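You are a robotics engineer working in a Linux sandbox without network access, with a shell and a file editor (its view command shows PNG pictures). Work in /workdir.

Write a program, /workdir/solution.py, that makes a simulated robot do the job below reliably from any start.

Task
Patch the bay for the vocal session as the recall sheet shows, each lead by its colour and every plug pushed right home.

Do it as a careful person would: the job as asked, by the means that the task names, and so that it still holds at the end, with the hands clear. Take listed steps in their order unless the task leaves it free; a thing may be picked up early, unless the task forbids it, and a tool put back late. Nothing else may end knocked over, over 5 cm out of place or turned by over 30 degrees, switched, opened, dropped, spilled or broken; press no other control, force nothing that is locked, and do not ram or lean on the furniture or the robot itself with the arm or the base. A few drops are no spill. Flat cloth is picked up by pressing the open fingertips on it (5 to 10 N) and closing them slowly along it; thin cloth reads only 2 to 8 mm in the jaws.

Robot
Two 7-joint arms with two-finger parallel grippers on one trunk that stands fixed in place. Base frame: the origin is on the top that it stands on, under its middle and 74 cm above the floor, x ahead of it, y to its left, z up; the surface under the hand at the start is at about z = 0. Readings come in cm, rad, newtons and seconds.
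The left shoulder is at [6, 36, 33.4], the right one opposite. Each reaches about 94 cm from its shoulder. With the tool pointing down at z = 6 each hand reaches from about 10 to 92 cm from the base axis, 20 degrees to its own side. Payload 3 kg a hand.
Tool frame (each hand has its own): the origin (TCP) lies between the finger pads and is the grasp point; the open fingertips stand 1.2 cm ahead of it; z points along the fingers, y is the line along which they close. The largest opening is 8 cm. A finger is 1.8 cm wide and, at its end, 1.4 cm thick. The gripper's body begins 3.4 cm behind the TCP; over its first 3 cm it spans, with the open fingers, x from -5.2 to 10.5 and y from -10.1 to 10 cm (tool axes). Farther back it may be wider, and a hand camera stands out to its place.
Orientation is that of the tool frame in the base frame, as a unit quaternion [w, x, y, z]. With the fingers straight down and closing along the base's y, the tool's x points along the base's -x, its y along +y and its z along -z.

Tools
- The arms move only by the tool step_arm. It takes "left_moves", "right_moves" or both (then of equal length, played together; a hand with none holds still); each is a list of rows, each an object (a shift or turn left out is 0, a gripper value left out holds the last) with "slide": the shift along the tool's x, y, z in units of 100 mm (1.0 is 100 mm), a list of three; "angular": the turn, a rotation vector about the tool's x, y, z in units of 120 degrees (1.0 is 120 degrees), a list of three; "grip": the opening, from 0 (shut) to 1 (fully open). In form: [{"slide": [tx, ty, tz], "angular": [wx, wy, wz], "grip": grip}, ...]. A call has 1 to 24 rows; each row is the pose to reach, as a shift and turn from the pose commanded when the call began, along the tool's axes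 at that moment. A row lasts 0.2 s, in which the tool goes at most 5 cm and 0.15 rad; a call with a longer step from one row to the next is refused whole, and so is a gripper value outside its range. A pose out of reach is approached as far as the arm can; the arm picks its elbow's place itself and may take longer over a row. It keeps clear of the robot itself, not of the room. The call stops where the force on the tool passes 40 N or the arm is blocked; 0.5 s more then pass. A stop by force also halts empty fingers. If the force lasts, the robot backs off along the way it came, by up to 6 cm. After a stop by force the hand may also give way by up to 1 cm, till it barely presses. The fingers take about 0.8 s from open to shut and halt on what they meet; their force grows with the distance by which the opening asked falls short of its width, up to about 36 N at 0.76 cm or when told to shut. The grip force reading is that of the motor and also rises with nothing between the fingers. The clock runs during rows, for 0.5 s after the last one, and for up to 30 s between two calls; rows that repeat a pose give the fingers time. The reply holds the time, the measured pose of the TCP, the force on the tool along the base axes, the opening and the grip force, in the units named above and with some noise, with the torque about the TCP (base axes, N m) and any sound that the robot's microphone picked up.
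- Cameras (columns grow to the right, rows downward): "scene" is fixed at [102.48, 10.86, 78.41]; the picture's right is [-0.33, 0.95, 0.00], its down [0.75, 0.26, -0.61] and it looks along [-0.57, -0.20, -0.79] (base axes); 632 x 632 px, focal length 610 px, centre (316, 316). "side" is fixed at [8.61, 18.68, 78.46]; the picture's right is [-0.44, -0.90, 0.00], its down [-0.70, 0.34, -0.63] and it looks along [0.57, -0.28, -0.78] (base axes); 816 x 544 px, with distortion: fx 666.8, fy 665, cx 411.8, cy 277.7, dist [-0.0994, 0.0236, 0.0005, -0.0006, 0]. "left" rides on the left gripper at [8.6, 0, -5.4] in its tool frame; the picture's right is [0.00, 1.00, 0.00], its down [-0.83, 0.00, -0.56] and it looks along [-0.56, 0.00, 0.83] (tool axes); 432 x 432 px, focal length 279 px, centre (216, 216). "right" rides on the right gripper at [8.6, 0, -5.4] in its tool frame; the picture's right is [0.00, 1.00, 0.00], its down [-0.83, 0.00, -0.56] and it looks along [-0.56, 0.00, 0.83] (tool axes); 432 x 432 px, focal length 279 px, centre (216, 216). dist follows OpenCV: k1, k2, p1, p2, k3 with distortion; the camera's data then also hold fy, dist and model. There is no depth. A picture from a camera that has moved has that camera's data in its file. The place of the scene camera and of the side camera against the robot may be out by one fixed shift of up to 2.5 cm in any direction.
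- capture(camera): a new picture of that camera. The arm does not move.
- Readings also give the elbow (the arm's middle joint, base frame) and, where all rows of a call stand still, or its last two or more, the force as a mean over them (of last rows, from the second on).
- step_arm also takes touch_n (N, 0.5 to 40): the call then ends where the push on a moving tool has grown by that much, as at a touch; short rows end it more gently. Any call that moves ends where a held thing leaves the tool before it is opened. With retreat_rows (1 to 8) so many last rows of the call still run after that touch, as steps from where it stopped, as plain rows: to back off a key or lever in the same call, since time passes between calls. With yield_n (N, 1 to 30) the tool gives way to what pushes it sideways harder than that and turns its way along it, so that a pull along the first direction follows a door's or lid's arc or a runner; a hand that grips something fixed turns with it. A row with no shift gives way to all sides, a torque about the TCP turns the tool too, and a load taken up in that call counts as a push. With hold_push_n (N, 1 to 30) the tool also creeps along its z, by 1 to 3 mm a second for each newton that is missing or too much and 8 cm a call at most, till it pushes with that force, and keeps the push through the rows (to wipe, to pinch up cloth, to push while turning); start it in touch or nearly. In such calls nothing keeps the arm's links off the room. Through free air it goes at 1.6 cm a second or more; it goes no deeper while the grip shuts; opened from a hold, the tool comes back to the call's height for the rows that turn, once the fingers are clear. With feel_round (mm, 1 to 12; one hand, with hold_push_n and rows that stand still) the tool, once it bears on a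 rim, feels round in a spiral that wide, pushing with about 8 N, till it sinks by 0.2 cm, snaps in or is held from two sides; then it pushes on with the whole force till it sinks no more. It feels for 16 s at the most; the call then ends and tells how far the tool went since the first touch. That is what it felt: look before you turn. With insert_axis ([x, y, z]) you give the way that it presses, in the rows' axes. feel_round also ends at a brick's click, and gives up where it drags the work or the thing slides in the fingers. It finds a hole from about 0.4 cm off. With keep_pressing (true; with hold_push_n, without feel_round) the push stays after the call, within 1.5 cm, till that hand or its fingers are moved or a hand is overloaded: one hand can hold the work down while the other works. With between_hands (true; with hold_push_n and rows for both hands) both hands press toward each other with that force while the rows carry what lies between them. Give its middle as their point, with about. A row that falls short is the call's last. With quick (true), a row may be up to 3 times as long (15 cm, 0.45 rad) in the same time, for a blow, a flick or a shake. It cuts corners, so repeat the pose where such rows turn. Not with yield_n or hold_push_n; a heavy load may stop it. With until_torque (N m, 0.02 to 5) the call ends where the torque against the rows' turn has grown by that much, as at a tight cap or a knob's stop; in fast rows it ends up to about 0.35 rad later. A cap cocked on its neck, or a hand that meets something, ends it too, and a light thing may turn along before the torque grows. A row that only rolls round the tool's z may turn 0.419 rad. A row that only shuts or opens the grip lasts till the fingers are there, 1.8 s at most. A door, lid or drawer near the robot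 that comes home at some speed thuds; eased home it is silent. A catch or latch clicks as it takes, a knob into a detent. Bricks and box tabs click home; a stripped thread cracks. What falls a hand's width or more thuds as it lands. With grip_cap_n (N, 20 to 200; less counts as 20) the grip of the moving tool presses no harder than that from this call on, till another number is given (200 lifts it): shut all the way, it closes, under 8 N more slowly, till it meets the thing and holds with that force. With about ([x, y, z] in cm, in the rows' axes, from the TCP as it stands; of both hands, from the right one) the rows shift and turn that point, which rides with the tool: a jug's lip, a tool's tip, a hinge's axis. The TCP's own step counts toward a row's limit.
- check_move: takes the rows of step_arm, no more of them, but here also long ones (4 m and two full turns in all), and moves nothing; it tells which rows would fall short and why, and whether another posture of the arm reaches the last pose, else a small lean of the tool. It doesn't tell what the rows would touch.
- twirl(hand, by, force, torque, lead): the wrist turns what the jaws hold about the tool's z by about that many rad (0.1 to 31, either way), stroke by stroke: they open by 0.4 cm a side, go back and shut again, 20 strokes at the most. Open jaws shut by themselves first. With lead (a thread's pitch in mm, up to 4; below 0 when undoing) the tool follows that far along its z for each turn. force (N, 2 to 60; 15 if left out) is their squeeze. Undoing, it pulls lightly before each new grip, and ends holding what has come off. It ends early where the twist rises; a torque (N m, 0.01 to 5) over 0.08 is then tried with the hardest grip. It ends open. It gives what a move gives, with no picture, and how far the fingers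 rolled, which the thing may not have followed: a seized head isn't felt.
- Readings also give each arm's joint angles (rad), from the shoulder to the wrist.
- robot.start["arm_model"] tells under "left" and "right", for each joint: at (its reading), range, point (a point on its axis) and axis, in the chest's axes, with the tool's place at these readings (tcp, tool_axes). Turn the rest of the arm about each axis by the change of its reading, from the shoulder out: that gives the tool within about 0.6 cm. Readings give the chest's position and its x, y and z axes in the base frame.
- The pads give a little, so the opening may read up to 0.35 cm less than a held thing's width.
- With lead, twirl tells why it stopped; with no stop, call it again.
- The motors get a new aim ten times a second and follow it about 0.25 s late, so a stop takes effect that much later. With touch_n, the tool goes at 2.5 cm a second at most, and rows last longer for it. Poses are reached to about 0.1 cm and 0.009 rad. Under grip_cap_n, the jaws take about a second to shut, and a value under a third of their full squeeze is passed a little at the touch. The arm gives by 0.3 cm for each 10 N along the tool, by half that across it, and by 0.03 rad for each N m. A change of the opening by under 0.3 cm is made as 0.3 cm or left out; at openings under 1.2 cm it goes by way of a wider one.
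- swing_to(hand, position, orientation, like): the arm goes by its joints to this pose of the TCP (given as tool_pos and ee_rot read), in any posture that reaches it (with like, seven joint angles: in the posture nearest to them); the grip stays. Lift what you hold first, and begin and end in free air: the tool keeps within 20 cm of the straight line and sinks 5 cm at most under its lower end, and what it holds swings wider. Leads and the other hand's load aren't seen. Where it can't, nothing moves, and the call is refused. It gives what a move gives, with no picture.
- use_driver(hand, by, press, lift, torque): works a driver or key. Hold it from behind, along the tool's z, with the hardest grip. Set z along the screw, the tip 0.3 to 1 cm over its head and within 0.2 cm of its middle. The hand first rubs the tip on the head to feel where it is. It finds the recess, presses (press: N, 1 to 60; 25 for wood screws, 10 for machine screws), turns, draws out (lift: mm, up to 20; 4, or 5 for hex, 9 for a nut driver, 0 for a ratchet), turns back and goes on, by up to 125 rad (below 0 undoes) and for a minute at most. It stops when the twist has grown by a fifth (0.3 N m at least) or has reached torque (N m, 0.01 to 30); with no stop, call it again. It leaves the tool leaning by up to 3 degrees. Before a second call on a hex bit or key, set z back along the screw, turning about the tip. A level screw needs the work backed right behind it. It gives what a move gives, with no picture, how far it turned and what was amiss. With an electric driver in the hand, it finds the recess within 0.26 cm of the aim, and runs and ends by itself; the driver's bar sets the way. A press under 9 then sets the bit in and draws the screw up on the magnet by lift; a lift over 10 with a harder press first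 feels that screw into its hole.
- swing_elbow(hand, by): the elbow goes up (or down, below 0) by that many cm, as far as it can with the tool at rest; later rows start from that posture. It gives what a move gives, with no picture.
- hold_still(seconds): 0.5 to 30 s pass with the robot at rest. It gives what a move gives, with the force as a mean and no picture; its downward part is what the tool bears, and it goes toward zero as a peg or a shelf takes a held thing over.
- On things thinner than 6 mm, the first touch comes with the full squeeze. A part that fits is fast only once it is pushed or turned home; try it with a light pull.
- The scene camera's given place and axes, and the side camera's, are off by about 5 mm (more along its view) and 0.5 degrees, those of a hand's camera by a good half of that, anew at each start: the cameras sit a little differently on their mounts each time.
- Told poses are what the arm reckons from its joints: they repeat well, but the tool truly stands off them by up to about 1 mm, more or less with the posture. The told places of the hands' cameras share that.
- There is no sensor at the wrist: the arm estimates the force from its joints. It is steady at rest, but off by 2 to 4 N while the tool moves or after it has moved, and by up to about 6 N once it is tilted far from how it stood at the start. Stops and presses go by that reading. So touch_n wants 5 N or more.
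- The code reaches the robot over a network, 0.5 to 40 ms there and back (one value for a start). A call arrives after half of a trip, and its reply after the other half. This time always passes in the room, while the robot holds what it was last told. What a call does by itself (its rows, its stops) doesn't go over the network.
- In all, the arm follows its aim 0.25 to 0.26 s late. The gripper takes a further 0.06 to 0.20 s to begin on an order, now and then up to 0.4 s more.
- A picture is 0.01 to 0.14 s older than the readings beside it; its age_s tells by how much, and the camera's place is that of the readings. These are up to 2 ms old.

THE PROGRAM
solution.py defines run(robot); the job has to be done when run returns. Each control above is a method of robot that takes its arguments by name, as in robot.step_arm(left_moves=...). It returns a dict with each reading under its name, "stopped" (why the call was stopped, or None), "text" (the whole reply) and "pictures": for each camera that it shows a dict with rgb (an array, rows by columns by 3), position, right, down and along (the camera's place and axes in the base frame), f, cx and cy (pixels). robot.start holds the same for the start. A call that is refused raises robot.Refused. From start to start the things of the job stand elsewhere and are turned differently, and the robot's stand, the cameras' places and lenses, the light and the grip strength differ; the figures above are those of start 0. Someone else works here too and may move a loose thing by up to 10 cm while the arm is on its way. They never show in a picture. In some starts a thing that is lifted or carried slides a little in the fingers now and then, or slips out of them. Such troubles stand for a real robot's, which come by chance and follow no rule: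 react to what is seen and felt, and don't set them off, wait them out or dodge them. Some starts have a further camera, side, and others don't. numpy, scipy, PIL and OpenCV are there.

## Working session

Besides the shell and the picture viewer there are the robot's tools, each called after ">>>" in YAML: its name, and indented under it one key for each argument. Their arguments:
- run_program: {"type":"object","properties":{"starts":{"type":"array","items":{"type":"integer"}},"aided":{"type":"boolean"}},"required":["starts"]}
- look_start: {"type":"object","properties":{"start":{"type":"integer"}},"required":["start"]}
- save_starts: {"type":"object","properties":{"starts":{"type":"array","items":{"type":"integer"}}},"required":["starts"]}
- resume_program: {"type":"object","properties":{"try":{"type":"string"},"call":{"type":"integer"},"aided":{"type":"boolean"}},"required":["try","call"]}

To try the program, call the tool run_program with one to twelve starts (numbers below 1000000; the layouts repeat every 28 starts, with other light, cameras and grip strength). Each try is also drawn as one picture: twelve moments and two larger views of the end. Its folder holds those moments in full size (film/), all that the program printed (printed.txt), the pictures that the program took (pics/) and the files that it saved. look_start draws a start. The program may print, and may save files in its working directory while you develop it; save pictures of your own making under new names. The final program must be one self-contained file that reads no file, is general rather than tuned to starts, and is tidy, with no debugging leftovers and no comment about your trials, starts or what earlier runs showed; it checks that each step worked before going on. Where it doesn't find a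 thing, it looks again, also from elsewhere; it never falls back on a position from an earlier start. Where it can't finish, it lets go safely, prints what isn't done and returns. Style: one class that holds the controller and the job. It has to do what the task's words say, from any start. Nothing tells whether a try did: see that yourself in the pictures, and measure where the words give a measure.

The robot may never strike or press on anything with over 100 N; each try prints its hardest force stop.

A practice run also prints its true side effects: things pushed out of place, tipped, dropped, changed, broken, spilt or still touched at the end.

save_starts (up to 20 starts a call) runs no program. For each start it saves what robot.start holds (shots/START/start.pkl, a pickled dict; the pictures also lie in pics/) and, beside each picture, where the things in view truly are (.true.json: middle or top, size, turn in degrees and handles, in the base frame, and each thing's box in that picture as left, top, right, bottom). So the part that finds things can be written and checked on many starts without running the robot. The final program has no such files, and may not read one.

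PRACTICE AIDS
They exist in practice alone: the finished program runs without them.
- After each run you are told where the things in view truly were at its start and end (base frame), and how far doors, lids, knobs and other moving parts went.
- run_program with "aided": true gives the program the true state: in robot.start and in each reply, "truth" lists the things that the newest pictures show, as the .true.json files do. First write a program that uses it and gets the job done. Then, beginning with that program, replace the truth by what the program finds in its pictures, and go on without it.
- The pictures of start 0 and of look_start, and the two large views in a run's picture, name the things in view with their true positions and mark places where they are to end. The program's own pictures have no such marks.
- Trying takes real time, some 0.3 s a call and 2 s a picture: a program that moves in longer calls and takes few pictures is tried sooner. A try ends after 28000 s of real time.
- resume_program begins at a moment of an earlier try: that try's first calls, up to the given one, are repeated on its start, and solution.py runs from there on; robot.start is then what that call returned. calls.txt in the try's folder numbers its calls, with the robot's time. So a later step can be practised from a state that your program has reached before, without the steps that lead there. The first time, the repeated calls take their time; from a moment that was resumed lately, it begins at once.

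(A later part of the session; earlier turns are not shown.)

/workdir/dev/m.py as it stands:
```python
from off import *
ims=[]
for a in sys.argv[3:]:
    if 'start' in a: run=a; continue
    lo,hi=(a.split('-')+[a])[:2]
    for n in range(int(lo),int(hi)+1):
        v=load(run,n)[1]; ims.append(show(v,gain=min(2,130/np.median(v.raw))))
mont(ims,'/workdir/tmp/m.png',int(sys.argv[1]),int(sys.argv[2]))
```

```bash
cd /workdir/runs/016_start15; grep -v '^   ' log.txt | cut -d'|' -f1 | cut -c1-190
```

```text
< spot_bay [[0.0,0.0,1.0],[50.0,-21.5,5.0]] 
calib left [15, 16, 16, 15] [-0.33  0.13 -0.37] [-0.26  0.06  0.01] bay [ 52.02 -20.94   5.06] -0.09 grey [107.22  99.12  93.48]
< sheet_pose [[0.01,0.87,0.49],[45.65,-30.48,0.4]] 
calib right [16, 16, 16, 15] [-0.05 -0.27  0.29] [0.14 0.01 0.03] bay [ 51.99 -20.9    5.  ] 0.05 grey [100.53  99.42  95.  ]
> survey  #33 v10
> advance yellow #42 v13
< find ([[74.45,-13.37,0.69],[-0.28,0.96,-0.0]],[[78.29,-12.26,0.69],[-0.28,0.96,-0.0]]) TRUE 78.2,-12.1,0.7/90 74.3,-13.2,0.7/90
< choose_grasp G(l s44 c4/0 at[74.4,-13.4,0.7] side[0.0,0.0,1.0]) 
< confirm v15 moved [[0.0,-0.1,0.0],[0.0,0.0,0.0]]
< held v16 p44(0.96,-0.00,2.14) -> p45(0.96,0.02,2.12) TRUE 51.8,-8.2,3.3/13 56.7,-6.9,9.8/1
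< held v17 p45(0.96,0.02,2.12) -> p45(0.91,-0.00,2.25) TRUE 51.7,-14.5,3.3/15 56.7,-18.9,9.8/1
< carry S(h0 c0)
 * #68 st l (56.64,-18.05,7.18) F3 w1.25 sank (0.04,-0.09,-1.97) heard=snap 
> advance yellow #70 v18
< find ([[51.94,-13.97,2.99],[-0.14,-0.32,0.94]]) TRUE 51.8,-14.3,3.3/18 56.6,-18.9,5.4/0
< choose_grasp G(r s44 c4/0 at[51.9,-14.0,3.0] side[-0.0,0.9,0.3]) 
< confirm v20 moved [[-0.08,0.04,-0.14],[0.03,0.0,0.0]]
< held v21 p44(1.01,0.00,2.03) -> p43(0.93,-0.01,2.03) TRUE 61.5,-22.2,21.6/2 56.6,-18.9,5.4/0
< held v22 p43(0.93,-0.01,2.03) -> p43(0.90,-0.00,2.02) TRUE 56.6,-23.1,9.8/1 56.6,-18.9,5.4/1
< carry S(h-80 c2)
 * #98 st r (57.43,-22.85,7.14) F3 w1.31 sank (0.04,-0.01,-1.95) heard=snap 
< inspect v24 3:0.00 C:0.00 TRUE off: 
> advance purple #108 v25
< find ([[27.5,-5.23,0.69],[-0.28,0.96,0.0]],[[31.37,-4.16,0.69],[-0.27,0.96,-0.0]]) TRUE 31.3,-3.8,0.7/90 27.4,-4.9,0.7/90
< choose_grasp G(r s44 c6/0 at[27.5,-5.2,0.7] side[0.0,0.0,1.0]) 
< confirm v27 moved [[0.0,0.04,0.0],[0.0,0.0,0.0]]
< held v28 p44(0.95,-0.00,2.14) -> p44(0.95,0.02,2.18) TRUE 45.1,-3.6,3.5/32 59.8,-6.8,9.7/1
< held v29 p44(0.95,0.02,2.18) -> p44(0.96,0.00,2.19) TRUE 55.5,-14.8,3.3/11 59.8,-18.8,9.8/0
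< carry S(h-30 c4)
 * #135 st r (60.19,-18.06,7.20) F3 w1.25 sank (-0.01,0.04,-1.85) heard=snap 
> advance purple #137 v30
< find ([[55.78,-14.71,2.89],[-0.14,-0.04,0.99]]) TRUE 55.7,-14.8,3.4/7 59.8,-18.9,5.4/1
< choose_grasp G(l s44 c8/0 at[55.8,-14.7,2.9] side[-0.0,1.0,0.0]) 
< confirm v32 moved [[-0.02,-0.0,0.1],[0.02,0.0,0.0]]
< held v33 p44(0.94,0.00,2.13) -> p45(0.91,0.02,2.13) TRUE 51.0,-18.7,21.6/1 59.8,-18.9,5.4/1
< held v34 p45(0.91,0.02,2.13) -> p45(0.90,0.02,2.15) TRUE 53.6,-23.0,9.8/1 59.8,-18.9,5.4/1
< carry S(h30 c5)
 * #164 st l (53.12,-22.37,7.13) F2 w1.28 sank (0.05,-0.07,-1.90) heard=snap 
< inspect v36 3:0.00 4:0.00 B:0.00 C:0.00 TRUE off: 
> advance red #174 v37
< find ([[38.39,-8.8,0.69],[-0.01,1.0,-0.0]],[[44.64,-8.51,0.69],[-0.15,0.99,-0.0]]) TRUE 44.6,-8.2,0.7/90 38.4,-8.4,0.7/90
< choose_grasp G(l s44 c4/0 at[38.4,-8.8,0.7] side[0.0,0.0,1.0]) 
< confirm v39 moved [[0.02,0.04,-0.0],[-0.02,-0.0,0.0]]
< held v40 p44(0.90,0.00,2.11) -> p45(0.89,0.02,2.16) TRUE 58.0,-9.3,3.3/12 62.9,-6.9,9.7/3
< held v41 p45(0.89,0.02,2.16) -> p45(0.87,0.01,2.17) TRUE 58.0,-14.5,3.3/14 62.9,-18.8,9.8/2
< carry S(h-5 c2)
 * #200 st l (62.91,-17.96,7.12) F1 w1.25 sank (0.00,0.02,-1.89) heard=snap 
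> advance red #202 v42
< find ([[58.11,-14.12,2.92],[-0.12,-0.24,0.96]]) TRUE 58.1,-14.4,3.3/15 62.8,-18.9,5.4/0
< choose_grasp G(r s44 c7/0 at[58.1,-14.1,2.9] side[-0.0,1.0,0.2]) 
< confirm v44 moved [[-0.01,0.01,-0.04],[-0.02,0.0,-0.0]]
< held v45 p44(1.02,-0.00,2.06) -> p43(0.95,-0.02,2.07) TRUE 64.6,-24.0,21.6/1 62.8,-18.9,5.4/0
< held v46 p43(0.95,-0.02,2.07) -> p43(0.93,-0.03,2.08) TRUE 59.7,-23.1,9.7/0 62.8,-18.9,5.4/0
< carry S(h-100 c4)
 * #228 st r (60.54,-23.21,8.26) F3 w1.31 sank (0.03,-0.01,-0.87) 
 * #232 st r (60.35,-23.15,7.81) F5 w1.31 sank (-0.01,-0.05,-0.73) 
 * #236 st r (60.38,-23.15,7.77) F4 w1.31 sank (-0.01,-0.05,0.01) 
 * #240 st r (60.37,-23.15,7.66) F4 w1.31 sank (0.00,-0.03,-0.03) 
< inspect v49 2:0.04 3:0.00 4:0.00 A:0.04 B:0.00 C:0.00 TRUE off: r0.5
> advance green #253 v50
< find ([[59.35,-4.78,0.69],[-0.28,0.96,0.0]],[[55.48,-5.87,0.69],[-0.27,0.96,0.0]]) TRUE 59.3,-4.5,0.7/90 55.4,-5.6,0.7/90
< choose_grasp G(l s44 c5/0 at[59.3,-4.8,0.7] side[0.0,0.0,1.0]) 
< confirm v52 moved [[0.02,-0.06,-0.0],[0.01,0.0,0.0]]
< held v53 p44(0.95,0.00,2.13) -> p44(0.91,-0.01,2.10) TRUE 53.6,-6.8,9.8/1 58.6,-7.1,3.3/12
< held v54 p44(0.91,-0.01,2.10) -> p45(0.92,-0.01,2.14) TRUE 53.6,-18.8,9.7/0 58.8,-14.6,3.3/12
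< carry S(h5 c3)
 * #280 st l (53.42,-18.06,7.14) F2 w1.25 sank (0.01,-0.08,-1.85) heard=snap 
> advance green #282 v55
< find ([[58.56,-14.32,2.98],[0.09,-0.19,0.98]]) TRUE 53.5,-18.9,5.4/0 58.6,-14.5,3.3/13
< choose_grasp G(r s44 c9/0 at[58.6,-14.3,3.0] side[0.0,1.0,0.2]) 
< confirm v57 moved [[0.05,0.01,-0.04],[-0.01,-0.0,0.0]]
< held v58 p44(0.97,0.00,2.11) -> p44(0.99,-0.00,2.12) TRUE 53.6,-18.9,5.4/0 67.7,-24.8,21.5/5
< held v59 p44(0.99,-0.00,2.12) -> p43(0.99,0.01,2.12) TRUE 53.6,-18.9,5.4/0 62.9,-23.2,9.8/5
< carry S(h-110 c4 staged)
 * #310 st r (63.38,-23.30,9.08) F1 w1.28 sank (-0.14,-0.05,-1.11) 
 * #312 st r (63.57,-23.24,8.22) F1 w1.28 sank (0.02,0.04,-0.82) 
 * #316 st r (63.39,-23.25,8.07) F3 w1.31 sank (-0.03,-0.08,-0.36) 
 * #320 st r (63.46,-23.19,7.54) F2 w1.28 sank (-0.01,0.01,-0.77) heard=snap 
< inspect v65 1:0.00 2:0.16 3:0.00 4:0.16 A:0.16 B:0.04 C:0.02 D:0.04 TRUE off: r0.5
> advance orange #343 v66
< find ([[50.23,-4.73,0.69],[-0.15,0.99,-0.0]],[[46.42,-5.32,0.69],[-0.18,0.98,-0.0]]) TRUE 50.3,-4.5,0.7/90 46.4,-5.1,0.7/90
< choose_grasp G(r s44 c3/0 at[50.2,-4.7,0.7] side[0.0,0.0,1.0]) 
< confirm v68 moved [[0.01,-0.05,0.0],[-0.0,-0.0,0.0]]
< held v69 p44(0.95,-0.00,2.11) -> p44(0.98,0.02,2.14) TRUE 44.3,-6.9,9.7/1 49.3,-8.0,3.3/11
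< held v70 p44(0.98,0.02,2.14) -> p43(0.96,-0.03,2.11) TRUE 44.3,-18.9,9.8/1 49.2,-14.4,3.3/16
< carry S(h0 c1)
 * #369 st r (44.27,-17.97,7.24) F5 w1.25 sank (0.03,0.08,-1.87) heard=snap 
> advance orange #371 v71
< find ([[48.93,-13.96,2.81],[0.14,-0.33,0.93]]) TRUE 44.3,-18.9,5.4/1 49.0,-14.2,3.2/19
< choose_grasp G(l s44 c11/0 at[48.9,-14.0,2.8] side[0.0,0.9,0.3]) 
< confirm v73 moved [[-0.01,-0.02,0.07],[0.02,0.0,-0.0]]
< held v74 p44(1.00,0.00,2.03) -> p43(0.97,0.01,2.03) TRUE 44.3,-18.9,5.4/0 48.0,-18.9,21.6/2
< held v75 p43(0.97,0.01,2.03) -> p42(0.90,0.01,2.10) TRUE 44.3,-18.9,5.4/0 50.5,-23.1,9.8/1
< carry S(h30 c9)
 * #398 st l (50.05,-22.51,7.19) F0 w1.28 sank (0.02,-0.03,-1.87) heard=snap 
< inspect v81 1:0.00 3:0.00 4:0.04 5:0.08 A:0.02 B:0.00 C:0.00 D:0.00 G:0.00 TRUE off: r0.5
> advance red #423 v82
< find ([[62.78,-18.48,5.68],[0.14,-0.98,-0.12]]) TRUE 59.8,-23.1,5.9/1 62.9,-18.9,5.4/1
< choose_grasp None 
< choose_grasp G(l s28 c18/14 at[62.8,-18.8,5.2] side[-1.0,0.3,0.0]) 
 * #444 st l (61.02,-18.48,10.65) F9 w2.62   
< confirm v87 moved [[-0.02,-0.06,-0.0],[0.01,0.02,-0.0]]
 * #448 st l (61.76,-19.09,9.06) F8 w2.02 the force on the tool changed by as much as was asked  
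!  advance failed: the fingers met something on the way to the plug
> recover  #448 v88
< inspect v93 1:0.08 3:0.00 4:0.00 5:0.04 A:0.08 B:0.00 C:0.00 D:0.00 G:0.00 TRUE off: r0.5
> advance red #473 v94
< find ([[60.13,-22.67,9.78],[-0.15,-0.22,-0.96]]) TRUE 59.8,-23.1,5.9/1 62.9,-18.9,5.4/1
< choose_grasp None 
< choose_grasp G(l s42 c5/1 at[62.8,-18.8,5.2] side[0.5,0.9,0.0]) 
< confirm v98 moved [[0.01,-0.01,-0.07],[-0.03,0.01,-0.0]]
 * #496 st l (63.08,-6.94,36.02) F4 w1.28  heard=pop 
< held v99 p42(0.96,0.00,2.13) -> p43(1.08,-0.00,2.26) TRUE 60.9,-14.8,0.7/84 62.9,-6.9,9.6/3
< held v100 p43(1.08,-0.00,2.26) -> p44(1.05,0.05,2.29) TRUE 60.5,-14.8,0.7/90 62.9,-18.8,9.8/2
< carry S(h-5 c2)
 * #505 st l (62.92,-18.06,7.36) F1 w1.28 sank (0.01,0.01,-1.90) heard=snap 
> advance red #507 v101
< find ([[60.44,-14.19,1.05],[-0.98,-0.19,-0.09]]) TRUE 60.1,-14.4,0.7/90 62.8,-18.9,5.4/0
< choose_grasp None 
< choose_grasp G(l s42 c5/1 at[62.8,-18.8,5.2] side[0.5,0.9,0.0]) 
< confirm v104 moved [[0.06,-0.03,-0.06],[-0.02,0.01,-0.0]]
 * #527 st l (63.16,-6.87,35.98) F4 w1.22  heard=pop 
< held v105 p42(0.93,0.00,2.12) -> p43(1.00,0.01,2.19) TRUE 63.9,-12.4,0.7/85 62.9,-6.9,9.7/4
< held v106 p43(1.00,0.01,2.19) -> p45(1.01,0.01,2.21) TRUE 63.8,-13.2,0.7/90 62.9,-18.8,9.8/2
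< carry S(h-5 c2)
 * #536 st l (62.94,-18.06,7.20) F5 w1.22 sank (0.00,-0.02,-1.95) heard=snap 
> advance white #538 v107
< find ([[63.91,-2.93,0.96],[0.13,0.99,0.02]],[[67.85,-3.76,0.69],[0.12,0.99,0.0]]) TRUE 
< choose_grasp G(l s44 c5/0 at[63.9,-2.9,1.0] side[-0.0,-0.0,1.0]) 
< confirm v109 moved [[-0.04,-0.18,-0.0],[-0.01,0.0,-0.0]]
< held v110 p44(0.99,-0.00,2.04) -> p44(0.27,0.05,1.33) TRUE 
< held v111 p44(0.27,0.05,1.33) -> p43(0.51,0.02,1.64) TRUE 
< carry S(h-5 c2)
 * #564 st l (47.42,-17.87,6.90) F4 w1.25 sank (0.02,0.19,-2.20) heard=snap 
> advance white #566 v112
< find ([[42.9,-14.29,2.94],[-0.12,-0.18,0.98]]) TRUE 
< choose_grasp G(l s44 c8/0 at[42.9,-14.3,2.9] side[0.1,1.0,0.2]) 
!  confirm failed: the plug is no longer where it was seen
> recover  #580 v115
< inspect v120 1:0.00 3:0.00 4:0.00 5:0.00 A:0.12 B:0.00 C:0.00 D:0.00 F:0.00 G:0.00 TRUE off: 
> advance white #604 v121
< find ([[42.89,-14.29,2.96],[-0.12,-0.19,0.98]]) TRUE 
< choose_grasp G(l s44 c8/0 at[42.9,-14.3,3.0] side[0.1,1.0,0.2]) 
!  confirm failed: the plug is no longer where it was seen
> recover  #617 v124
< inspect v129 1:0.00 3:0.00 4:0.00 5:0.04 A:0.16 B:0.00 C:0.00 D:0.00 F:0.00 G:0.00 TRUE off: 
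> advance white #641 v130
< find ([[42.88,-14.31,2.95],[-0.12,-0.18,0.98]]) TRUE 
< choose_grasp G(l s44 c8/0 at[42.9,-14.3,3.0] side[0.1,1.0,0.2]) 
!  confirm failed: the plug is no longer where it was seen
> recover  #654 v133
< inspect v138 1:0.00 3:0.08 4:0.00 5:0.02 A:0.16 B:0.00 C:0.00 D:0.00 F:0.00 G:0.00 TRUE off: 
END {(1,0):0.16 (0,4):0.02 (1,6):0 (0,2):0.08 (1,2):0 (0,0):0 (1,3):0 (0,3):0 (1,1):0 (1,5):0} 940s
```

```bash
cd /workdir/runs; for s in 6 25 10; do echo == $s; grep -v '^   ' 016_start$s/log.txt | cut -d'|' -f1 | cut -c1-150 | grep -v 'confirm v\|^calib\|spot_bay\|sheet_pose' | awk '/> advance red/{p=1} p' | head -${N:-46}; done
```

```text
== 6
> advance red #179 v38
< find ([[31.56,-18.48,0.69],[-0.51,0.86,-0.0]],[[28.18,-20.54,0.69],[-0.52,0.86,-0.0]]) TRUE 31.4,-18.1,0.7/90 28.0,-20.2,0.7/90
< choose_grasp G(r s44 c9/0 at[28.2,-20.5,0.7] side[0.0,0.0,1.0]) 
 * #194 st r (27.05,-18.68,1.49) F2 w1.96 FORCE at 40 N   
< held v41 p44(0.90,0.00,2.09) -> p44(0.91,-0.02,2.09) TRUE 54.5,-6.7,3.3/13 62.8,-7.0,9.8/1
< held v42 p44(0.91,-0.02,2.09) -> p44(0.92,-0.01,2.12) TRUE 58.5,-14.8,3.4/9 62.9,-18.9,9.8/0
< carry S(h-30 c6)
 * #206 st r (63.25,-18.23,7.13) F5 w1.24 sank (-0.02,0.08,-1.83) heard=snap 
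!  release failed: the arm fell short
> recover  #208 v43
< inspect v46 3:0.00 4:0.00 A:0.00 B:0.00 C:0.00 TRUE off: r-2.0
> advance red #226 v47
< find ([[58.75,-14.87,2.96],[-0.07,0.04,1.0]]) TRUE 58.7,-14.8,3.4/4 62.9,-18.9,5.4/0
< choose_grasp G(r s44 c4/0 at[58.7,-14.9,3.0] side[0.1,1.0,-0.0]) 
< held v50 p44(0.84,0.00,2.29) -> p45(0.87,-0.03,2.28) TRUE 64.1,-25.7,21.6/3 62.9,-18.9,5.4/0
< held v51 p45(0.87,-0.03,2.28) -> p45(0.89,0.00,2.29) TRUE 59.8,-23.2,9.8/2 62.8,-18.9,5.4/0
< carry S(h-120 c2)
 * #251 st r (60.57,-23.67,7.00) F5 w1.29 sank (-0.01,0.03,-2.13) heard=snap 
< inspect v53 2:0.06 3:0.00 4:0.00 A:0.00 B:0.00 C:0.00 TRUE off: 
> advance green #261 v54
< find ([[54.96,-9.56,0.69],[0.12,0.99,0.0]],[[57.2,-10.18,0.69],[0.28,0.96,0.0]]) TRUE 57.3,-9.8,0.7/90 55.0,-9.1,0.7/90
< choose_grasp None 
< choose_grasp G(r s45 c18/10 at[55.0,-9.6,0.7] side[-0.1,0.0,1.0]) 
> relay green #267 v56
 * #274 st r (55.21,-7.33,2.40) F17 w1.98   
!  relay failed: the fingers met something on the way to the plug
> recover  #274 v57
 * #275 st r (55.21,-7.33,2.39) F17 w1.98   
< inspect v58 2:0.02 3:0.00 4:0.00 A:0.00 B:0.00 C:0.00 TRUE off: 
> advance green #284 v59
< find ([[57.25,-10.16,0.69],[0.27,0.96,0.0]],[[54.96,-9.54,0.69],[0.11,0.99,0.0]]) TRUE 57.4,-9.7,0.7/90 55.0,-9.1,0.7/90
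< choose_grasp None 
< choose_grasp G(r s45 c18/9 at[55.0,-9.5,0.7] side[-0.1,0.0,1.0]) 
> relay green #290 v61
 * #297 st r (55.20,-7.37,2.44) F4 w2.05 the force on the tool changed by as much as was asked  
!  relay failed: the fingers met something on the way to the plug
> recover  #297 v62
< inspect v63 2:0.08 3:0.00 4:0.00 A:0.00 B:0.00 C:0.00 TRUE off: 
> advance green #307 v64
< find ([[57.23,-10.15,0.69],[0.28,0.96,-0.0]],[[54.93,-9.58,0.69],[0.12,0.99,0.0]]) TRUE 57.4,-9.7,0.7/90 55.0,-9.1,0.7/90
< choose_grasp None 
< choose_grasp G(r s45 c18/10 at[54.9,-9.6,0.7] side[-0.1,0.0,1.0]) 
> relay green #313 v66
 * #320 st r (55.22,-7.30,2.39) F19 w2.00   
!  relay failed: the fingers met something on the way to the plug
> recover  #320 v67
== 25
> advance red #169 v37
< find ([[36.41,-4.97,0.69],[-0.05,1.0,-0.0]],[[41.14,-4.76,0.69],[-0.09,1.0,-0.0]]) TRUE 41.1,-4.3,0.7/90 36.4,-4.5,0.7/90
< choose_grasp G(l s44 c4/0 at[36.4,-5.0,0.7] side[0.0,0.0,1.0]) 
< held v40 p44(0.93,-0.00,2.14) -> p45(0.94,0.00,2.11) TRUE 57.4,-10.5,3.3/14 62.9,-6.9,9.8/1
< held v41 p45(0.94,0.00,2.11) -> p45(0.92,0.00,2.15) TRUE 58.0,-14.6,3.3/12 62.9,-18.9,9.8/1
< carry S(h-5 c2)
 * #194 st l (62.95,-18.06,7.15) F3 w1.28 sank (0.03,-0.05,-1.86) heard=snap 
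> advance red #196 v42
< find ([[58.16,-14.29,2.93],[-0.1,-0.23,0.97]]) TRUE 58.1,-14.4,3.3/14 62.9,-18.9,5.4/1
< choose_grasp G(r s44 c5/0 at[58.2,-14.3,2.9] side[-0.0,1.0,0.2]) 
< held v45 p44(1.00,-0.00,2.07) -> p44(1.00,0.01,2.10) TRUE 64.1,-25.6,21.6/1 62.9,-18.9,5.4/0
< held v46 p44(1.00,0.01,2.10) -> p44(0.98,0.04,2.10) TRUE 59.8,-23.2,9.8/1 62.8,-18.9,5.4/0
< carry S(h-120 c2)
 * #223 st r (60.44,-23.49,7.99) F4 w1.31 sank (-0.04,-0.01,-1.19) 
 * #227 st r (60.37,-23.45,7.55) F1 w1.30 sank (-0.02,-0.03,-0.81) heard=snap 
< inspect v49 2:0.04 3:0.04 4:0.08 A:0.12 B:0.04 C:0.04 TRUE off: 
> advance green #240 v50
< find ([[54.28,-7.59,0.69],[0.02,1.0,0.0]],[[57.92,-7.75,0.69],[0.04,1.0,0.0]]) TRUE 57.9,-7.3,0.7/90 54.3,-7.2,0.7/90
< choose_grasp G(l s44 c5/0 at[57.9,-7.8,0.7] side[0.0,0.0,1.0]) 
< held v53 p44(0.92,-0.00,2.12) -> p45(0.90,-0.00,2.07) TRUE 53.5,-6.9,9.8/1 58.1,-7.1,3.3/13
< held v54 p45(0.90,-0.00,2.07) -> p45(0.88,0.01,2.08) TRUE 53.5,-18.9,9.8/0 58.9,-14.5,3.4/14
< carry S(h0 c2)
 * #266 st l (53.57,-18.09,7.15) F2 w1.28 sank (-0.03,0.00,-1.85) heard=snap 
> advance green #268 v55
< find ([[58.65,-13.99,2.98],[0.08,-0.32,0.94]]) TRUE 53.6,-18.9,5.4/1 58.7,-14.2,3.2/19
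< choose_grasp G(r s44 c7/0 at[58.6,-14.0,3.0] side[0.2,0.9,0.3]) 
< held v58 p44(0.90,0.00,2.13) -> p44(0.88,-0.06,2.17) TRUE 53.6,-18.9,5.4/1 66.7,-26.3,21.6/1
< held v59 p44(0.88,-0.06,2.17) -> p43(0.86,-0.04,2.15) TRUE 53.6,-18.9,5.4/1 62.9,-23.2,9.8/0
< carry S(h-130 c2)
 * #295 st r (63.52,-23.66,7.11) F2 w1.30 sank (-0.01,0.01,-1.89) heard=snap 
!  look_at ([58.25,-21.05,6.16],20,30,24) no free way for the arm
< inspect v64 1:0.16 2:0.14 3:0.00 4:0.16 A:0.16 B:0.10 C:0.08 D:0.12 TRUE off: 
> advance orange #315 v65
< find ([[45.13,-5.33,0.69],[0.08,1.0,-0.0]],[[49.25,-5.65,0.69],[0.07,1.0,-0.0]]) TRUE 49.3,-5.3,0.7/90 45.1,-4.9,0.7/90
< choose_grasp G(r s44 c3/0 at[49.3,-5.7,0.7] side[0.0,0.0,1.0]) 
< held v68 p44(0.95,-0.00,2.15) -> p44(1.01,0.04,2.22) TRUE 44.3,-6.9,9.7/1 49.5,-9.1,3.3/11
< held v69 p44(1.01,0.04,2.22) -> p44(0.98,0.05,2.21) TRUE 44.3,-18.9,9.8/1 49.2,-14.5,3.3/15
< carry S(h0 c1)
 * #341 st r (44.28,-18.04,7.20) F4 w1.30 sank (0.05,0.08,-1.89) heard=snap 
> advance orange #343 v70
< find ([[49.14,-14.0,2.9],[0.14,-0.34,0.93]]) TRUE 44.3,-18.9,5.4/1 49.2,-14.2,3.2/19
< choose_grasp G(l s44 c11/0 at[49.1,-14.0,2.9] side[0.1,0.9,0.3]) 
< held v73 p44(0.95,0.00,2.05) -> p45(0.98,0.01,2.05) TRUE 44.3,-18.9,5.4/0 48.0,-18.8,21.6/2
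< held v74 p45(0.98,0.01,2.05) -> p45(0.91,0.04,2.06) TRUE 44.3,-18.9,5.4/0 50.6,-23.2,9.8/3
< carry S(h30 c9)
 * #370 st l (50.05,-22.49,7.17) F3 w1.28 sank (0.04,-0.04,-2.90) heard=snap 
== 10
> advance red #229 v45
< find ([[37.85,-4.11,0.69],[-0.27,0.96,-0.0]],[[41.72,-2.99,0.69],[-0.29,0.96,-0.0]]) TRUE 41.6,-2.7,0.7/90 37.7,-3.8,0.7/90
< choose_grasp G(l s44 c4/0 at[37.8,-4.1,0.7] side[0.0,0.0,1.0]) 
< held v48 p44(0.89,0.00,2.08) -> p45(0.93,-0.00,2.10) TRUE 57.6,-8.4,3.4/10 62.8,-6.8,9.8/1
< held v49 p45(0.93,-0.00,2.10) -> p45(0.90,0.00,2.11) TRUE 57.9,-14.5,3.3/15 62.8,-18.9,9.8/1
< carry S(h0 c2)
 * #254 st l (62.90,-18.02,7.06) F4 w1.27 sank (-0.06,-0.02,-1.85) heard=snap 
> advance red #256 v50
< find ([[58.09,-13.91,2.86],[-0.13,-0.37,0.92]]) TRUE 58.0,-14.2,3.2/19 62.9,-18.9,5.4/0
< choose_grasp G(r s44 c5/0 at[58.1,-13.9,2.9] side[-0.1,0.9,0.4]) 
< held v53 p44(1.00,0.00,2.05) -> p44(1.01,-0.01,2.09) TRUE 64.0,-25.5,21.6/1 62.9,-18.9,5.4/0
< held v54 p44(1.01,-0.01,2.09) -> p44(0.99,0.01,2.09) TRUE 59.7,-23.1,9.8/1 62.8,-18.9,5.4/0
< carry S(h-120 c2)
 * #283 st r (60.47,-23.49,8.26) F4 w1.27 sank (0.03,0.01,-0.90) 
 * #287 st r (60.25,-23.44,8.44) F3 w1.28 sank (-0.03,-0.06,-0.03) 
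 * #291 st r (60.29,-23.46,8.35) F2 w1.27 sank (-0.05,-0.12,-0.06) 
 * #295 st r (60.25,-23.38,7.71) F5 w1.25 sank (-0.02,-0.03,-0.64) 
 * #299 st r (60.18,-23.41,7.67) F2 w1.25 sank (-0.04,-0.03,-0.02) 
!  look_at ([58.19,-20.99,6.16],20,30,24) no free way for the arm
< inspect v59 2:0.04 3:0.00 4:0.04 A:0.12 B:0.00 C:0.08 TRUE off: r0.5
> advance green #319 v60
< find ([[60.07,-5.13,0.69],[0.11,0.99,-0.0]],[[56.08,-4.65,0.69],[0.12,0.99,-0.0]]) TRUE 60.1,-4.7,0.7/90 56.2,-4.3,0.7/90
< choose_grasp G(l s44 c6/0 at[60.1,-5.1,0.7] side[0.0,0.0,1.0]) 
< held v63 p44(0.97,0.00,2.14) -> p45(1.01,0.02,2.12) TRUE 53.5,-6.9,9.8/1 58.2,-7.1,3.3/13
< held v64 p45(1.01,0.02,2.12) -> p45(1.00,0.01,2.13) TRUE 53.5,-18.9,9.8/1 59.0,-14.5,3.4/14
< carry S(h0 c3)
 * #347 st l (53.56,-17.99,7.15) F4 w1.27 sank (-0.01,0.03,-1.87) heard=snap 
> advance green #349 v65
< find ([[58.77,-14.02,2.89],[0.07,-0.3,0.95]]) TRUE 53.5,-18.9,5.4/1 58.8,-14.2,3.3/18
< choose_grasp G(r s44 c7/0 at[58.8,-14.0,2.9] side[0.2,0.9,0.3]) 
< held v68 p44(0.92,-0.00,2.14) -> p44(0.88,-0.00,2.21) TRUE 53.6,-18.9,5.4/1 66.6,-26.2,21.6/0
< held v69 p44(0.88,-0.00,2.21) -> p44(0.87,-0.01,2.21) TRUE 53.6,-18.9,5.4/1 62.9,-23.1,9.8/1
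< carry S(h-130 c2)
 * #377 st r (63.54,-23.68,7.16) F3 w1.29 sank (0.01,-0.02,-1.86) heard=snap 
!  look_at ([58.19,-20.99,6.16],20,30,24) no free way for the arm
< inspect v74 1:0.12 2:0.14 3:0.00 4:0.00 A:0.10 B:0.04 C:0.04 D:0.12 TRUE off: r0.5
> advance orange #397 v75
< find ([[54.9,-8.83,0.69],[-0.13,0.99,-0.0]],[[51.82,-9.37,0.69],[-0.18,0.98,-0.0]]) TRUE 54.9,-8.5,0.7/90 51.7,-9.0,0.7/90
< choose_grasp G(r s44 c6/4 at[54.9,-8.8,0.7] side[0.0,0.0,1.0]) 
< held v78 p44(0.95,0.00,2.12) -> p44(0.98,0.05,2.17) TRUE 44.2,-6.9,9.7/1 49.1,-8.7,3.3/12
< held v79 p44(0.98,0.05,2.17) -> p45(1.00,0.04,2.20) TRUE 44.2,-18.9,9.7/0 49.2,-14.5,3.3/15
< carry S(h0 c1)
 * #423 st r (44.30,-18.01,7.21) F2 w1.25 sank (0.02,0.01,-1.87) heard=snap 
> advance orange #425 v80
< find ([[49.01,-14.07,2.79],[0.15,-0.3,0.94]]) TRUE 44.3,-18.9,5.4/1 49.1,-14.2,3.2/19
< choose_grasp G(l s44 c11/0 at[49.0,-14.1,2.8] side[0.0,1.0,0.3]) 
```

```bash
cd /workdir/dev; python3 m.py 3 600 016_start15 45-49 64; sed -n '226,242p' ../runs/016_start15/calls.txt | cut -c1-300
```

```text
226 364.4 s capture
227 365.7 s step_arm
228 370.6 s step_arm
229 371.6 s step_arm
230 373.5 s step_arm
231 374.4 s step_arm
232 381.6 s step_arm
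233 383.0 s step_arm
234 383.7 s step_arm
235 384.6 s step_arm
236 390.5 s step_arm
237 391.9 s step_arm
238 392.6 s step_arm
239 393.5 s step_arm
240 399.9 s step_arm
241 400.8 s step_arm
242 404.5 s step_arm
```

View /workdir/tmp/m.png

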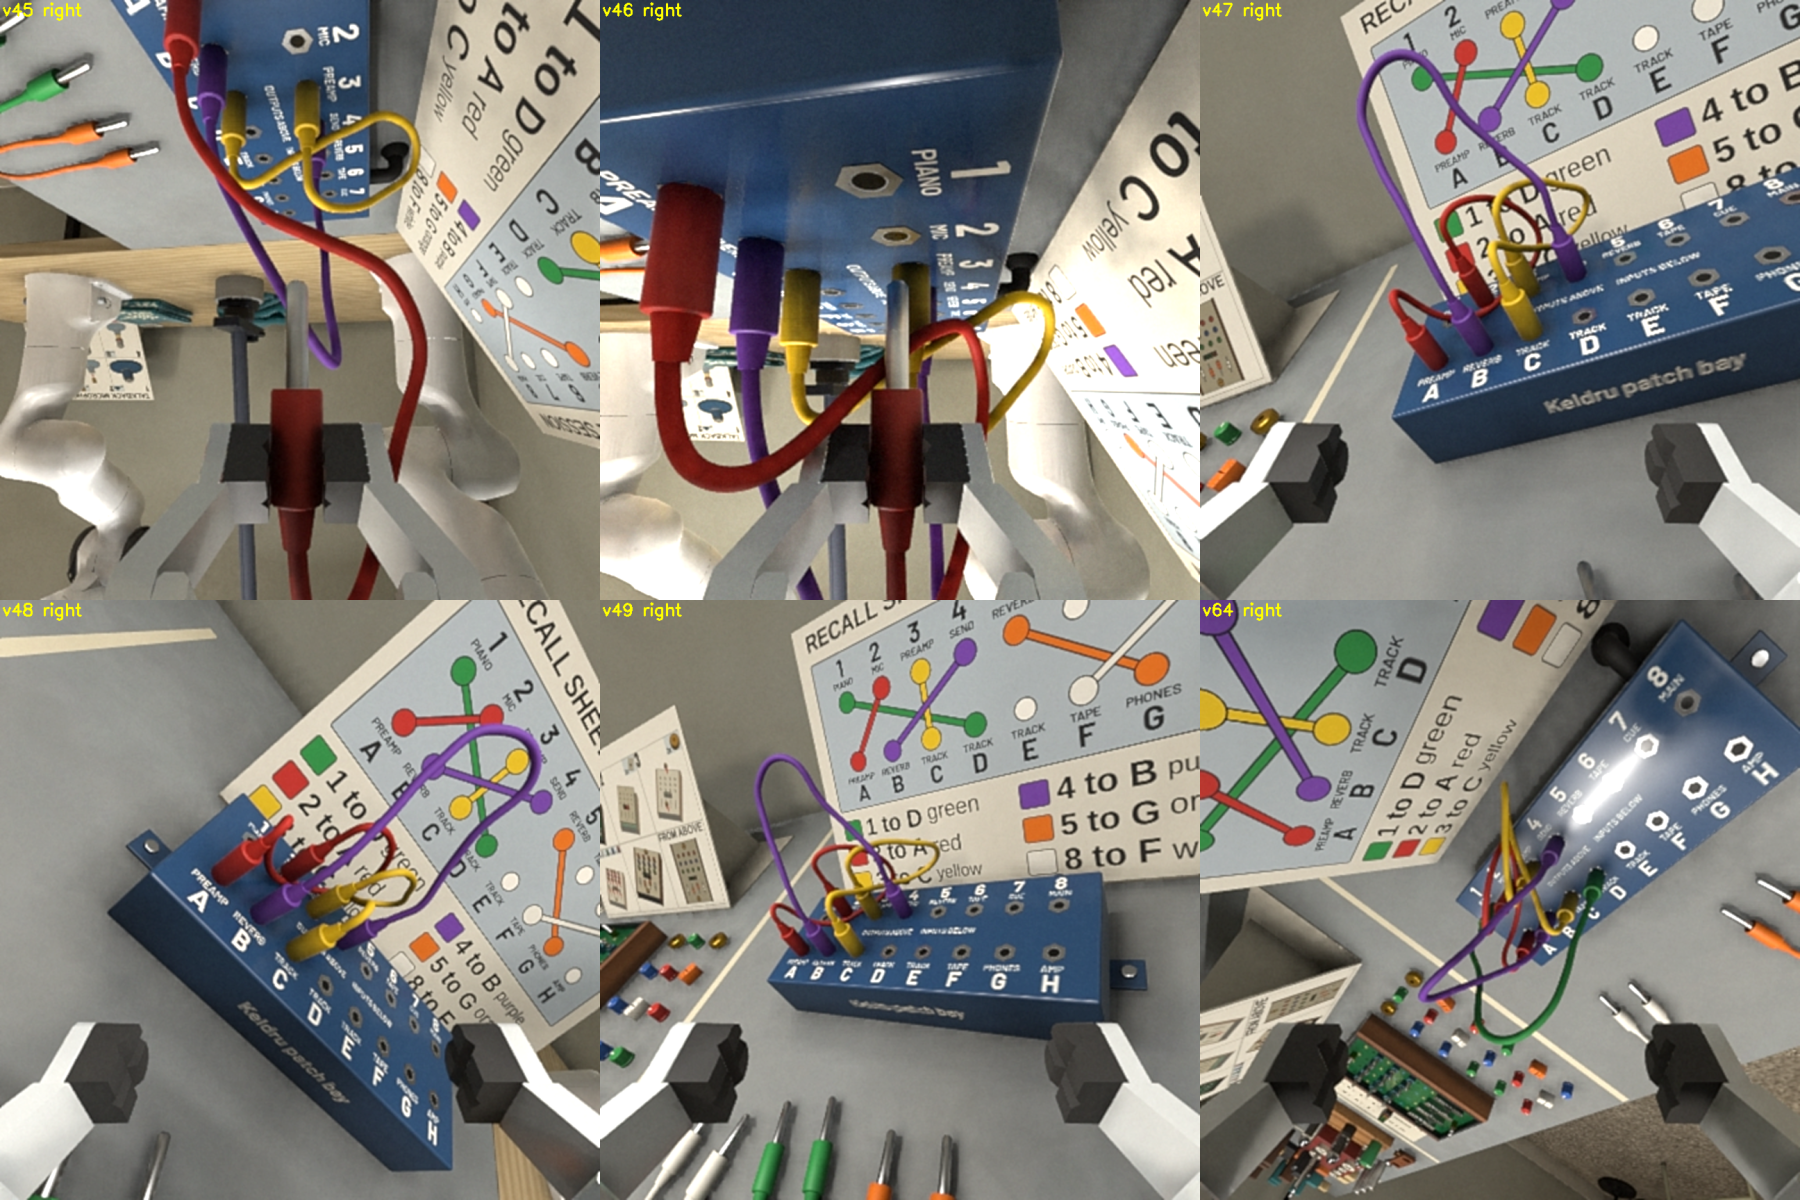

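```bash
cd /workdir/dev; python3 m.py 3 600 016_start15 108-111 114 138; cd ../runs; grep -n '#19[0-6] \|#20[6-9] ' 016_start6/log.txt | cut -c1-200; echo; grep -v '^   ' 016_start10/log.txt | cut -d'|' -f1 | cut -c1-150 | awk '/> advance purple/{p=1} /> advance red/{p=0} p' | tail -n +8;  for s in 6 25; do echo == $s; grep -v '^   ' 016_start$s/log.txt | cut -d'|' -f1 | cut -c1-150 | awk '/> advance/{p=0} /> advance white/{p=1}  p'; done; grep FORCE 016_start10/log.txt
```

```text
274:   #190 st r (26.78,-18.23,4.27) F2 w2.55   | t317 [0.5, 0.3, 0.5, 2.7, -1.1, 1.0, -0.1]
277:   #193 st r (26.77,-18.25,4.30) F2 w1.96   | t319 [0.5, 0.3, 0.5, 2.8, -1.1, 1.0, -0.1]
278: * #194 st r (27.05,-18.68,1.49) F2 w1.96 FORCE at 40 N   | t320 [0.5, 0.4, 0.4, 2.7, -1.2, 1.0, 0.0]
279:   #195 st r (27.05,-18.68,1.49) F1 w1.27   | t322 [0.5, 0.4, 0.4, 2.7, -1.2, 1.0, 0.0]
280:   #196 st r (27.10,-7.05,12.51) F1 w1.27   | t324 [0.6, 0.2, 0.6, 2.5, -0.8, 1.2, -0.3]
292: * #206 st r (63.25,-18.23,7.13) F5 w1.24 sank (-0.02,0.08,-1.83) heard=snap | t342 [0.0, 1.0, 0.6, 1.3, -0.8, 1.7, -3.4]
293:   #207 st r (63.24,-18.23,7.11) F3 w2.05   | t343 [0.0, 1.0, 0.6, 1.3, -0.8, 1.7, -3.4]
294:   #208 st r (67.44,-10.91,10.93) F2 w2.05   | t345 [0.4, 1.4, 0.5, 0.4, -0.8, 2.1, -3.6]
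296:> recover  #208 v43
297:   #209 st r (67.44,-10.94,10.92) F2 w2.05   | t345 [0.4, 1.4, 0.5, 0.4, -0.8, 2.1, -3.6]

 * #135 st r (60.16,-18.19,7.12) F3 w1.27 sank (-0.07,0.00,-1.89) heard=snap 
> advance purple #137 v30
< find ([[55.4,-14.83,3.01],[-0.07,0.01,1.0]]) TRUE 55.4,-14.8,3.4/3 59.8,-18.9,5.4/0
< choose_grasp G(r s44 c7/0 at[55.4,-14.8,3.0] side[0.3,1.0,0.0]) 
< confirm v32 moved [[0.02,-0.0,-0.03],[0.0,-0.0,0.0]]
 * #152 st r (55.52,-13.65,5.31) F10 w2.01   
 * #153 st r (55.63,-13.77,5.34) F10 w1.25   
< held v33 p44(0.74,0.00,2.52) -> p44(0.76,-0.05,2.53) TRUE 58.0,-25.6,21.6/1 59.8,-18.9,5.4/0
< held v34 p44(0.76,-0.05,2.53) -> p44(0.72,-0.02,2.52) TRUE 53.6,-23.1,9.8/1 59.7,-18.9,5.4/0
< carry S(h-120 c20 staged)
 * #163 st r (54.61,-23.65,10.31) F4 w1.25 sank (0.00,0.04,-0.45) 
< held v35 p44(0.72,-0.02,2.52) -> p44(0.74,-0.01,2.44) TRUE 53.7,-23.2,9.9/0 59.7,-18.9,5.4/0
 * #168 st r (54.32,-23.63,9.80) F7 w1.25 sank (-0.24,0.06,-0.54) 
 * #170 st r (54.07,-23.64,9.43) F8 w1.27  (-0.45,0.06,-0.30) 
 * #171 st r (54.46,-23.61,9.47) F15 w1.27   
 * #172 st r (54.12,-23.69,9.72) F4 w1.28 sank (-0.35,-0.07,0.31) 
 * #176 st r (54.36,-23.54,9.46) F4 w1.28 sank (0.38,-0.15,-0.39) 
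 * #178 st r (54.41,-23.61,9.02) F8 w1.28 sank (0.28,-0.12,-0.52) 
 * #182 st r (54.10,-23.51,8.99) F8 w1.29 sank (-0.03,-0.13,-0.14) 
!  insert failed: the plug would not go home
> recover  #182 v36
< inspect v41 3:0.00 4:1.20 B:0.00 C:0.04 TRUE off: p1.4
> advance purple #209 v42
> reseat purple #209 v42
< choose_grasp G(l s28 c2/0 at[53.5,-23.1,6.4] side[-0.8,0.6,0.0]) 
< confirm v42 moved [[0.05,0.06,-0.03],[-0.0,-0.0,-0.0]]
 * #219 st l (53.02,-22.68,7.36) F3 w1.30 sank (-0.15,-0.05,-1.39) heard=snap 
< inspect v44 3:0.00 4:0.00 B:0.00 C:0.00 TRUE off: 
== 6
> advance white #458 v95
< find ([[64.26,-5.06,0.69],[0.42,0.91,0.0]],[[67.71,-6.61,0.69],[0.43,0.9,0.0]]) TRUE 
< choose_grasp G(l s44 c7/0 at[64.3,-5.1,0.7] side[0.0,0.0,1.0]) 
< confirm v97 moved [[-0.02,0.11,-0.0],[-0.02,0.01,0.0]]
< held v98 p44(0.92,-0.00,2.11) -> p44(0.41,0.05,1.61) TRUE 
< held v99 p44(0.41,0.05,1.61) -> p44(0.39,0.01,1.58) TRUE 
< carry S(h-5 c2)
 * #485 st l (47.44,-18.08,7.13) F3 w1.24 sank (-0.01,0.00,-1.84) heard=snap 
 * #489 st l (47.33,-18.37,8.03) F4 w1.27 sank (-0.06,0.01,-0.04) 
 * #493 st l (47.32,-18.34,7.96) F4 w1.27 sank (-0.06,0.05,-0.05) 
 * #497 st l (47.35,-18.25,7.98) F3 w1.27 sank (-0.07,0.05,-0.04) 
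 * #501 st l (47.36,-18.27,7.93) F3 w1.27 sank (-0.03,0.03,-0.04) 
 * #505 st l (47.45,-18.29,7.76) F3 w1.24 sank (0.04,0.06,-0.13) 
!  insert failed: the plug would not go home
> recover  #505 v100
< inspect v105 2:0.08 3:0.00 4:0.00 5:0.04 A:0.04 B:0.00 C:0.00 F:0.00 G:0.00 TRUE off: 
> advance white #530 v106
< find ([[42.84,-13.65,2.83],[-0.12,-0.46,0.88]]) TRUE 
< choose_grasp G(l s44 c8/0 at[42.8,-13.6,2.8] side[-0.1,0.9,0.5]) 
< confirm v108 moved [[0.12,0.08,-0.13],[0.0,-0.0,0.0]]
< held v109 p44(1.03,0.00,2.03) -> p44(1.04,0.01,2.02) TRUE 
< held v110 p44(1.04,0.01,2.02) -> p44(0.08,0.03,1.03) TRUE 
< carry S(h30 c6)
 * #553 st l (40.77,-22.56,9.97) F3 w1.27 the force on the tool changed by as much as was asked  
 * #554 st l (40.77,-22.44,7.10) F3 w1.27 sank (-0.06,0.06,-1.86) heard=snap 
 * #558 st l (40.87,-22.55,8.56) F4 w1.24 sank (0.02,0.07,-0.13) 
 * #562 st l (40.82,-22.64,8.51) F3 w1.24 sank (-0.11,0.03,-0.04) 
 * #566 st l (40.81,-22.59,8.43) F8 w1.24  (-0.04,0.09,-0.10) 
 * #570 st l (40.73,-22.48,8.01) F2 w1.29 sank (0.00,0.05,-0.05) 
 * #574 st l (40.79,-22.62,8.30) F3 w1.24 sank (-0.09,0.01,-0.04) 
!  insert failed: the plug would not go home
> recover  #574 v111
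< inspect v116 3:0.00 4:0.00 5:0.00 8:0.10 A:0.08 B:0.00 C:0.00 F:0.00 G:0.04 TRUE off: 
== 25
> advance white #497 v102
< find ([[75.3,-14.46,0.91],[-0.42,0.91,0.02]],[[71.62,-15.97,0.69],[-0.45,0.89,0.0]]) TRUE 
< choose_grasp G(r s44 c10/0 at[75.3,-14.5,0.9] side[0.0,-0.0,1.0]) 
< confirm v104 moved [[0.01,-0.08,-0.0],[-0.01,-0.0,-0.0]]
< held v105 p44(0.97,0.00,2.09) -> p44(0.49,0.03,1.61) TRUE 
< held v106 p44(0.49,0.03,1.61) -> p44(-0.06,0.03,1.01) TRUE 
< carry S(h-5 c3)
 * #526 st r (47.44,-17.91,6.93) F5 w1.28 sank (-0.01,0.18,-2.15) heard=snap 
 * #530 st r (47.40,-18.37,8.56) F2 w1.28 sank (-0.11,-0.06,-0.04) 
 * #534 st r (47.43,-18.23,8.37) F1 w1.22 sank (0.04,0.08,-0.19) 
 * #538 st r (47.35,-18.34,8.46) F3 w1.24 sank (-0.14,-0.04,-0.03) 
 * #542 st r (47.35,-18.31,8.35) F2 w1.24 sank (-0.10,0.01,-0.02) 
 * #546 st r (47.34,-18.33,8.35) F2 w1.28 sank (-0.09,0.02,-0.03) 
!  insert failed: the plug would not go home
> recover  #546 v107
< inspect v112 1:0.14 3:0.00 4:0.04 5:0.12 A:0.20 B:0.08 C:0.08 D:0.10 F:0.00 G:0.04 TRUE off: 
> advance white #570 v113
< find ([[51.84,-13.68,2.96],[0.09,-0.44,0.89]]) TRUE 
< choose_grasp G(l s44 c5/0 at[51.8,-13.7,3.0] side[0.0,0.9,0.4]) 
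< confirm v115 moved [[0.16,0.04,-0.09],[-0.09,0.0,0.01]]
< held v116 p44(0.96,0.00,2.06) -> p44(0.01,0.03,1.10) TRUE 
< held v117 p44(0.01,0.03,1.10) -> p44(0.43,0.04,1.53) TRUE 
< carry S(h60 c3)
 * #596 st l (40.40,-22.72,7.17) F4 w1.30 sank (-0.08,0.08,-1.96) heard=snap 
 * #600 st l (40.60,-22.86,7.86) F4 w1.30 sank (-0.05,-0.04,-0.25) 
 * #604 st l (40.61,-22.81,7.97) F3 w1.26 sank (-0.04,0.06,-0.04) 
 * #608 st l (40.64,-22.81,7.88) F3 w1.24 sank (0.00,0.04,-0.04) 
 * #612 st l (40.61,-22.79,7.83) F4 w1.28 sank (-0.02,0.03,-0.03) 
 * #616 st l (40.67,-22.84,7.79) F2 w1.28 sank (0.04,-0.03,-0.05) 
!  insert failed: the plug would not go home
> recover  #616 v118
< inspect v123 1:0.28 3:0.00 4:0.02 5:0.08 A:0.08 B:0.00 C:0.00 D:0.04 F:0.24 G:0.00 TRUE off: 
> advance white #679 v131
!  look_at ([44.31,-14.03,4.01],35,42,20) no free way for the arm
< find () TRUE 
!  look_at ([44.3,-23.03,6.01],5,65,20) no hand can look from there
!  look_at ([44.3,-23.03,6.01],85,55,22) no hand can look from there
!  look_at ([44.3,-23.03,6.01],-80,55,22) no hand can look from there
< find () TRUE 
< choose_grasp None 
< choose_grasp G(l s42 c9/5 at[47.4,-18.9,5.2] side[0.1,1.0,0.0]) 
< confirm v139 moved [[-1.7,0.23,-1.09],[0.13,-0.02,-0.01]]
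 * #717 st l (46.33,-16.90,8.44) F2 w1.96 the force on the tool changed by as much as was asked  
!  advance failed: the fingers met something on the way to the plug
> recover  #717 v140
< inspect v145 1:0.08 3:0.00 4:0.02 5:0.04 A:0.00 B:0.00 C:0.04 D:0.04 F:0.24 G:0.00 TRUE off: 
END {(1,0):0 (0,4):0.04 (1,6):0 (0,2):0 (1,2):0.04 (0,0):0.08 (1,3):0.04 (0,3):0.02 (1,1):0 (1,5):0.24} 1105s
 * #492 st r (63.87,-24.76,20.30) F2 w2.00 FORCE at 42 N  heard=pop | t869 [-0.4, 0.6, 0.6, 1.6, -0.1, 1.4, -2.5]
```

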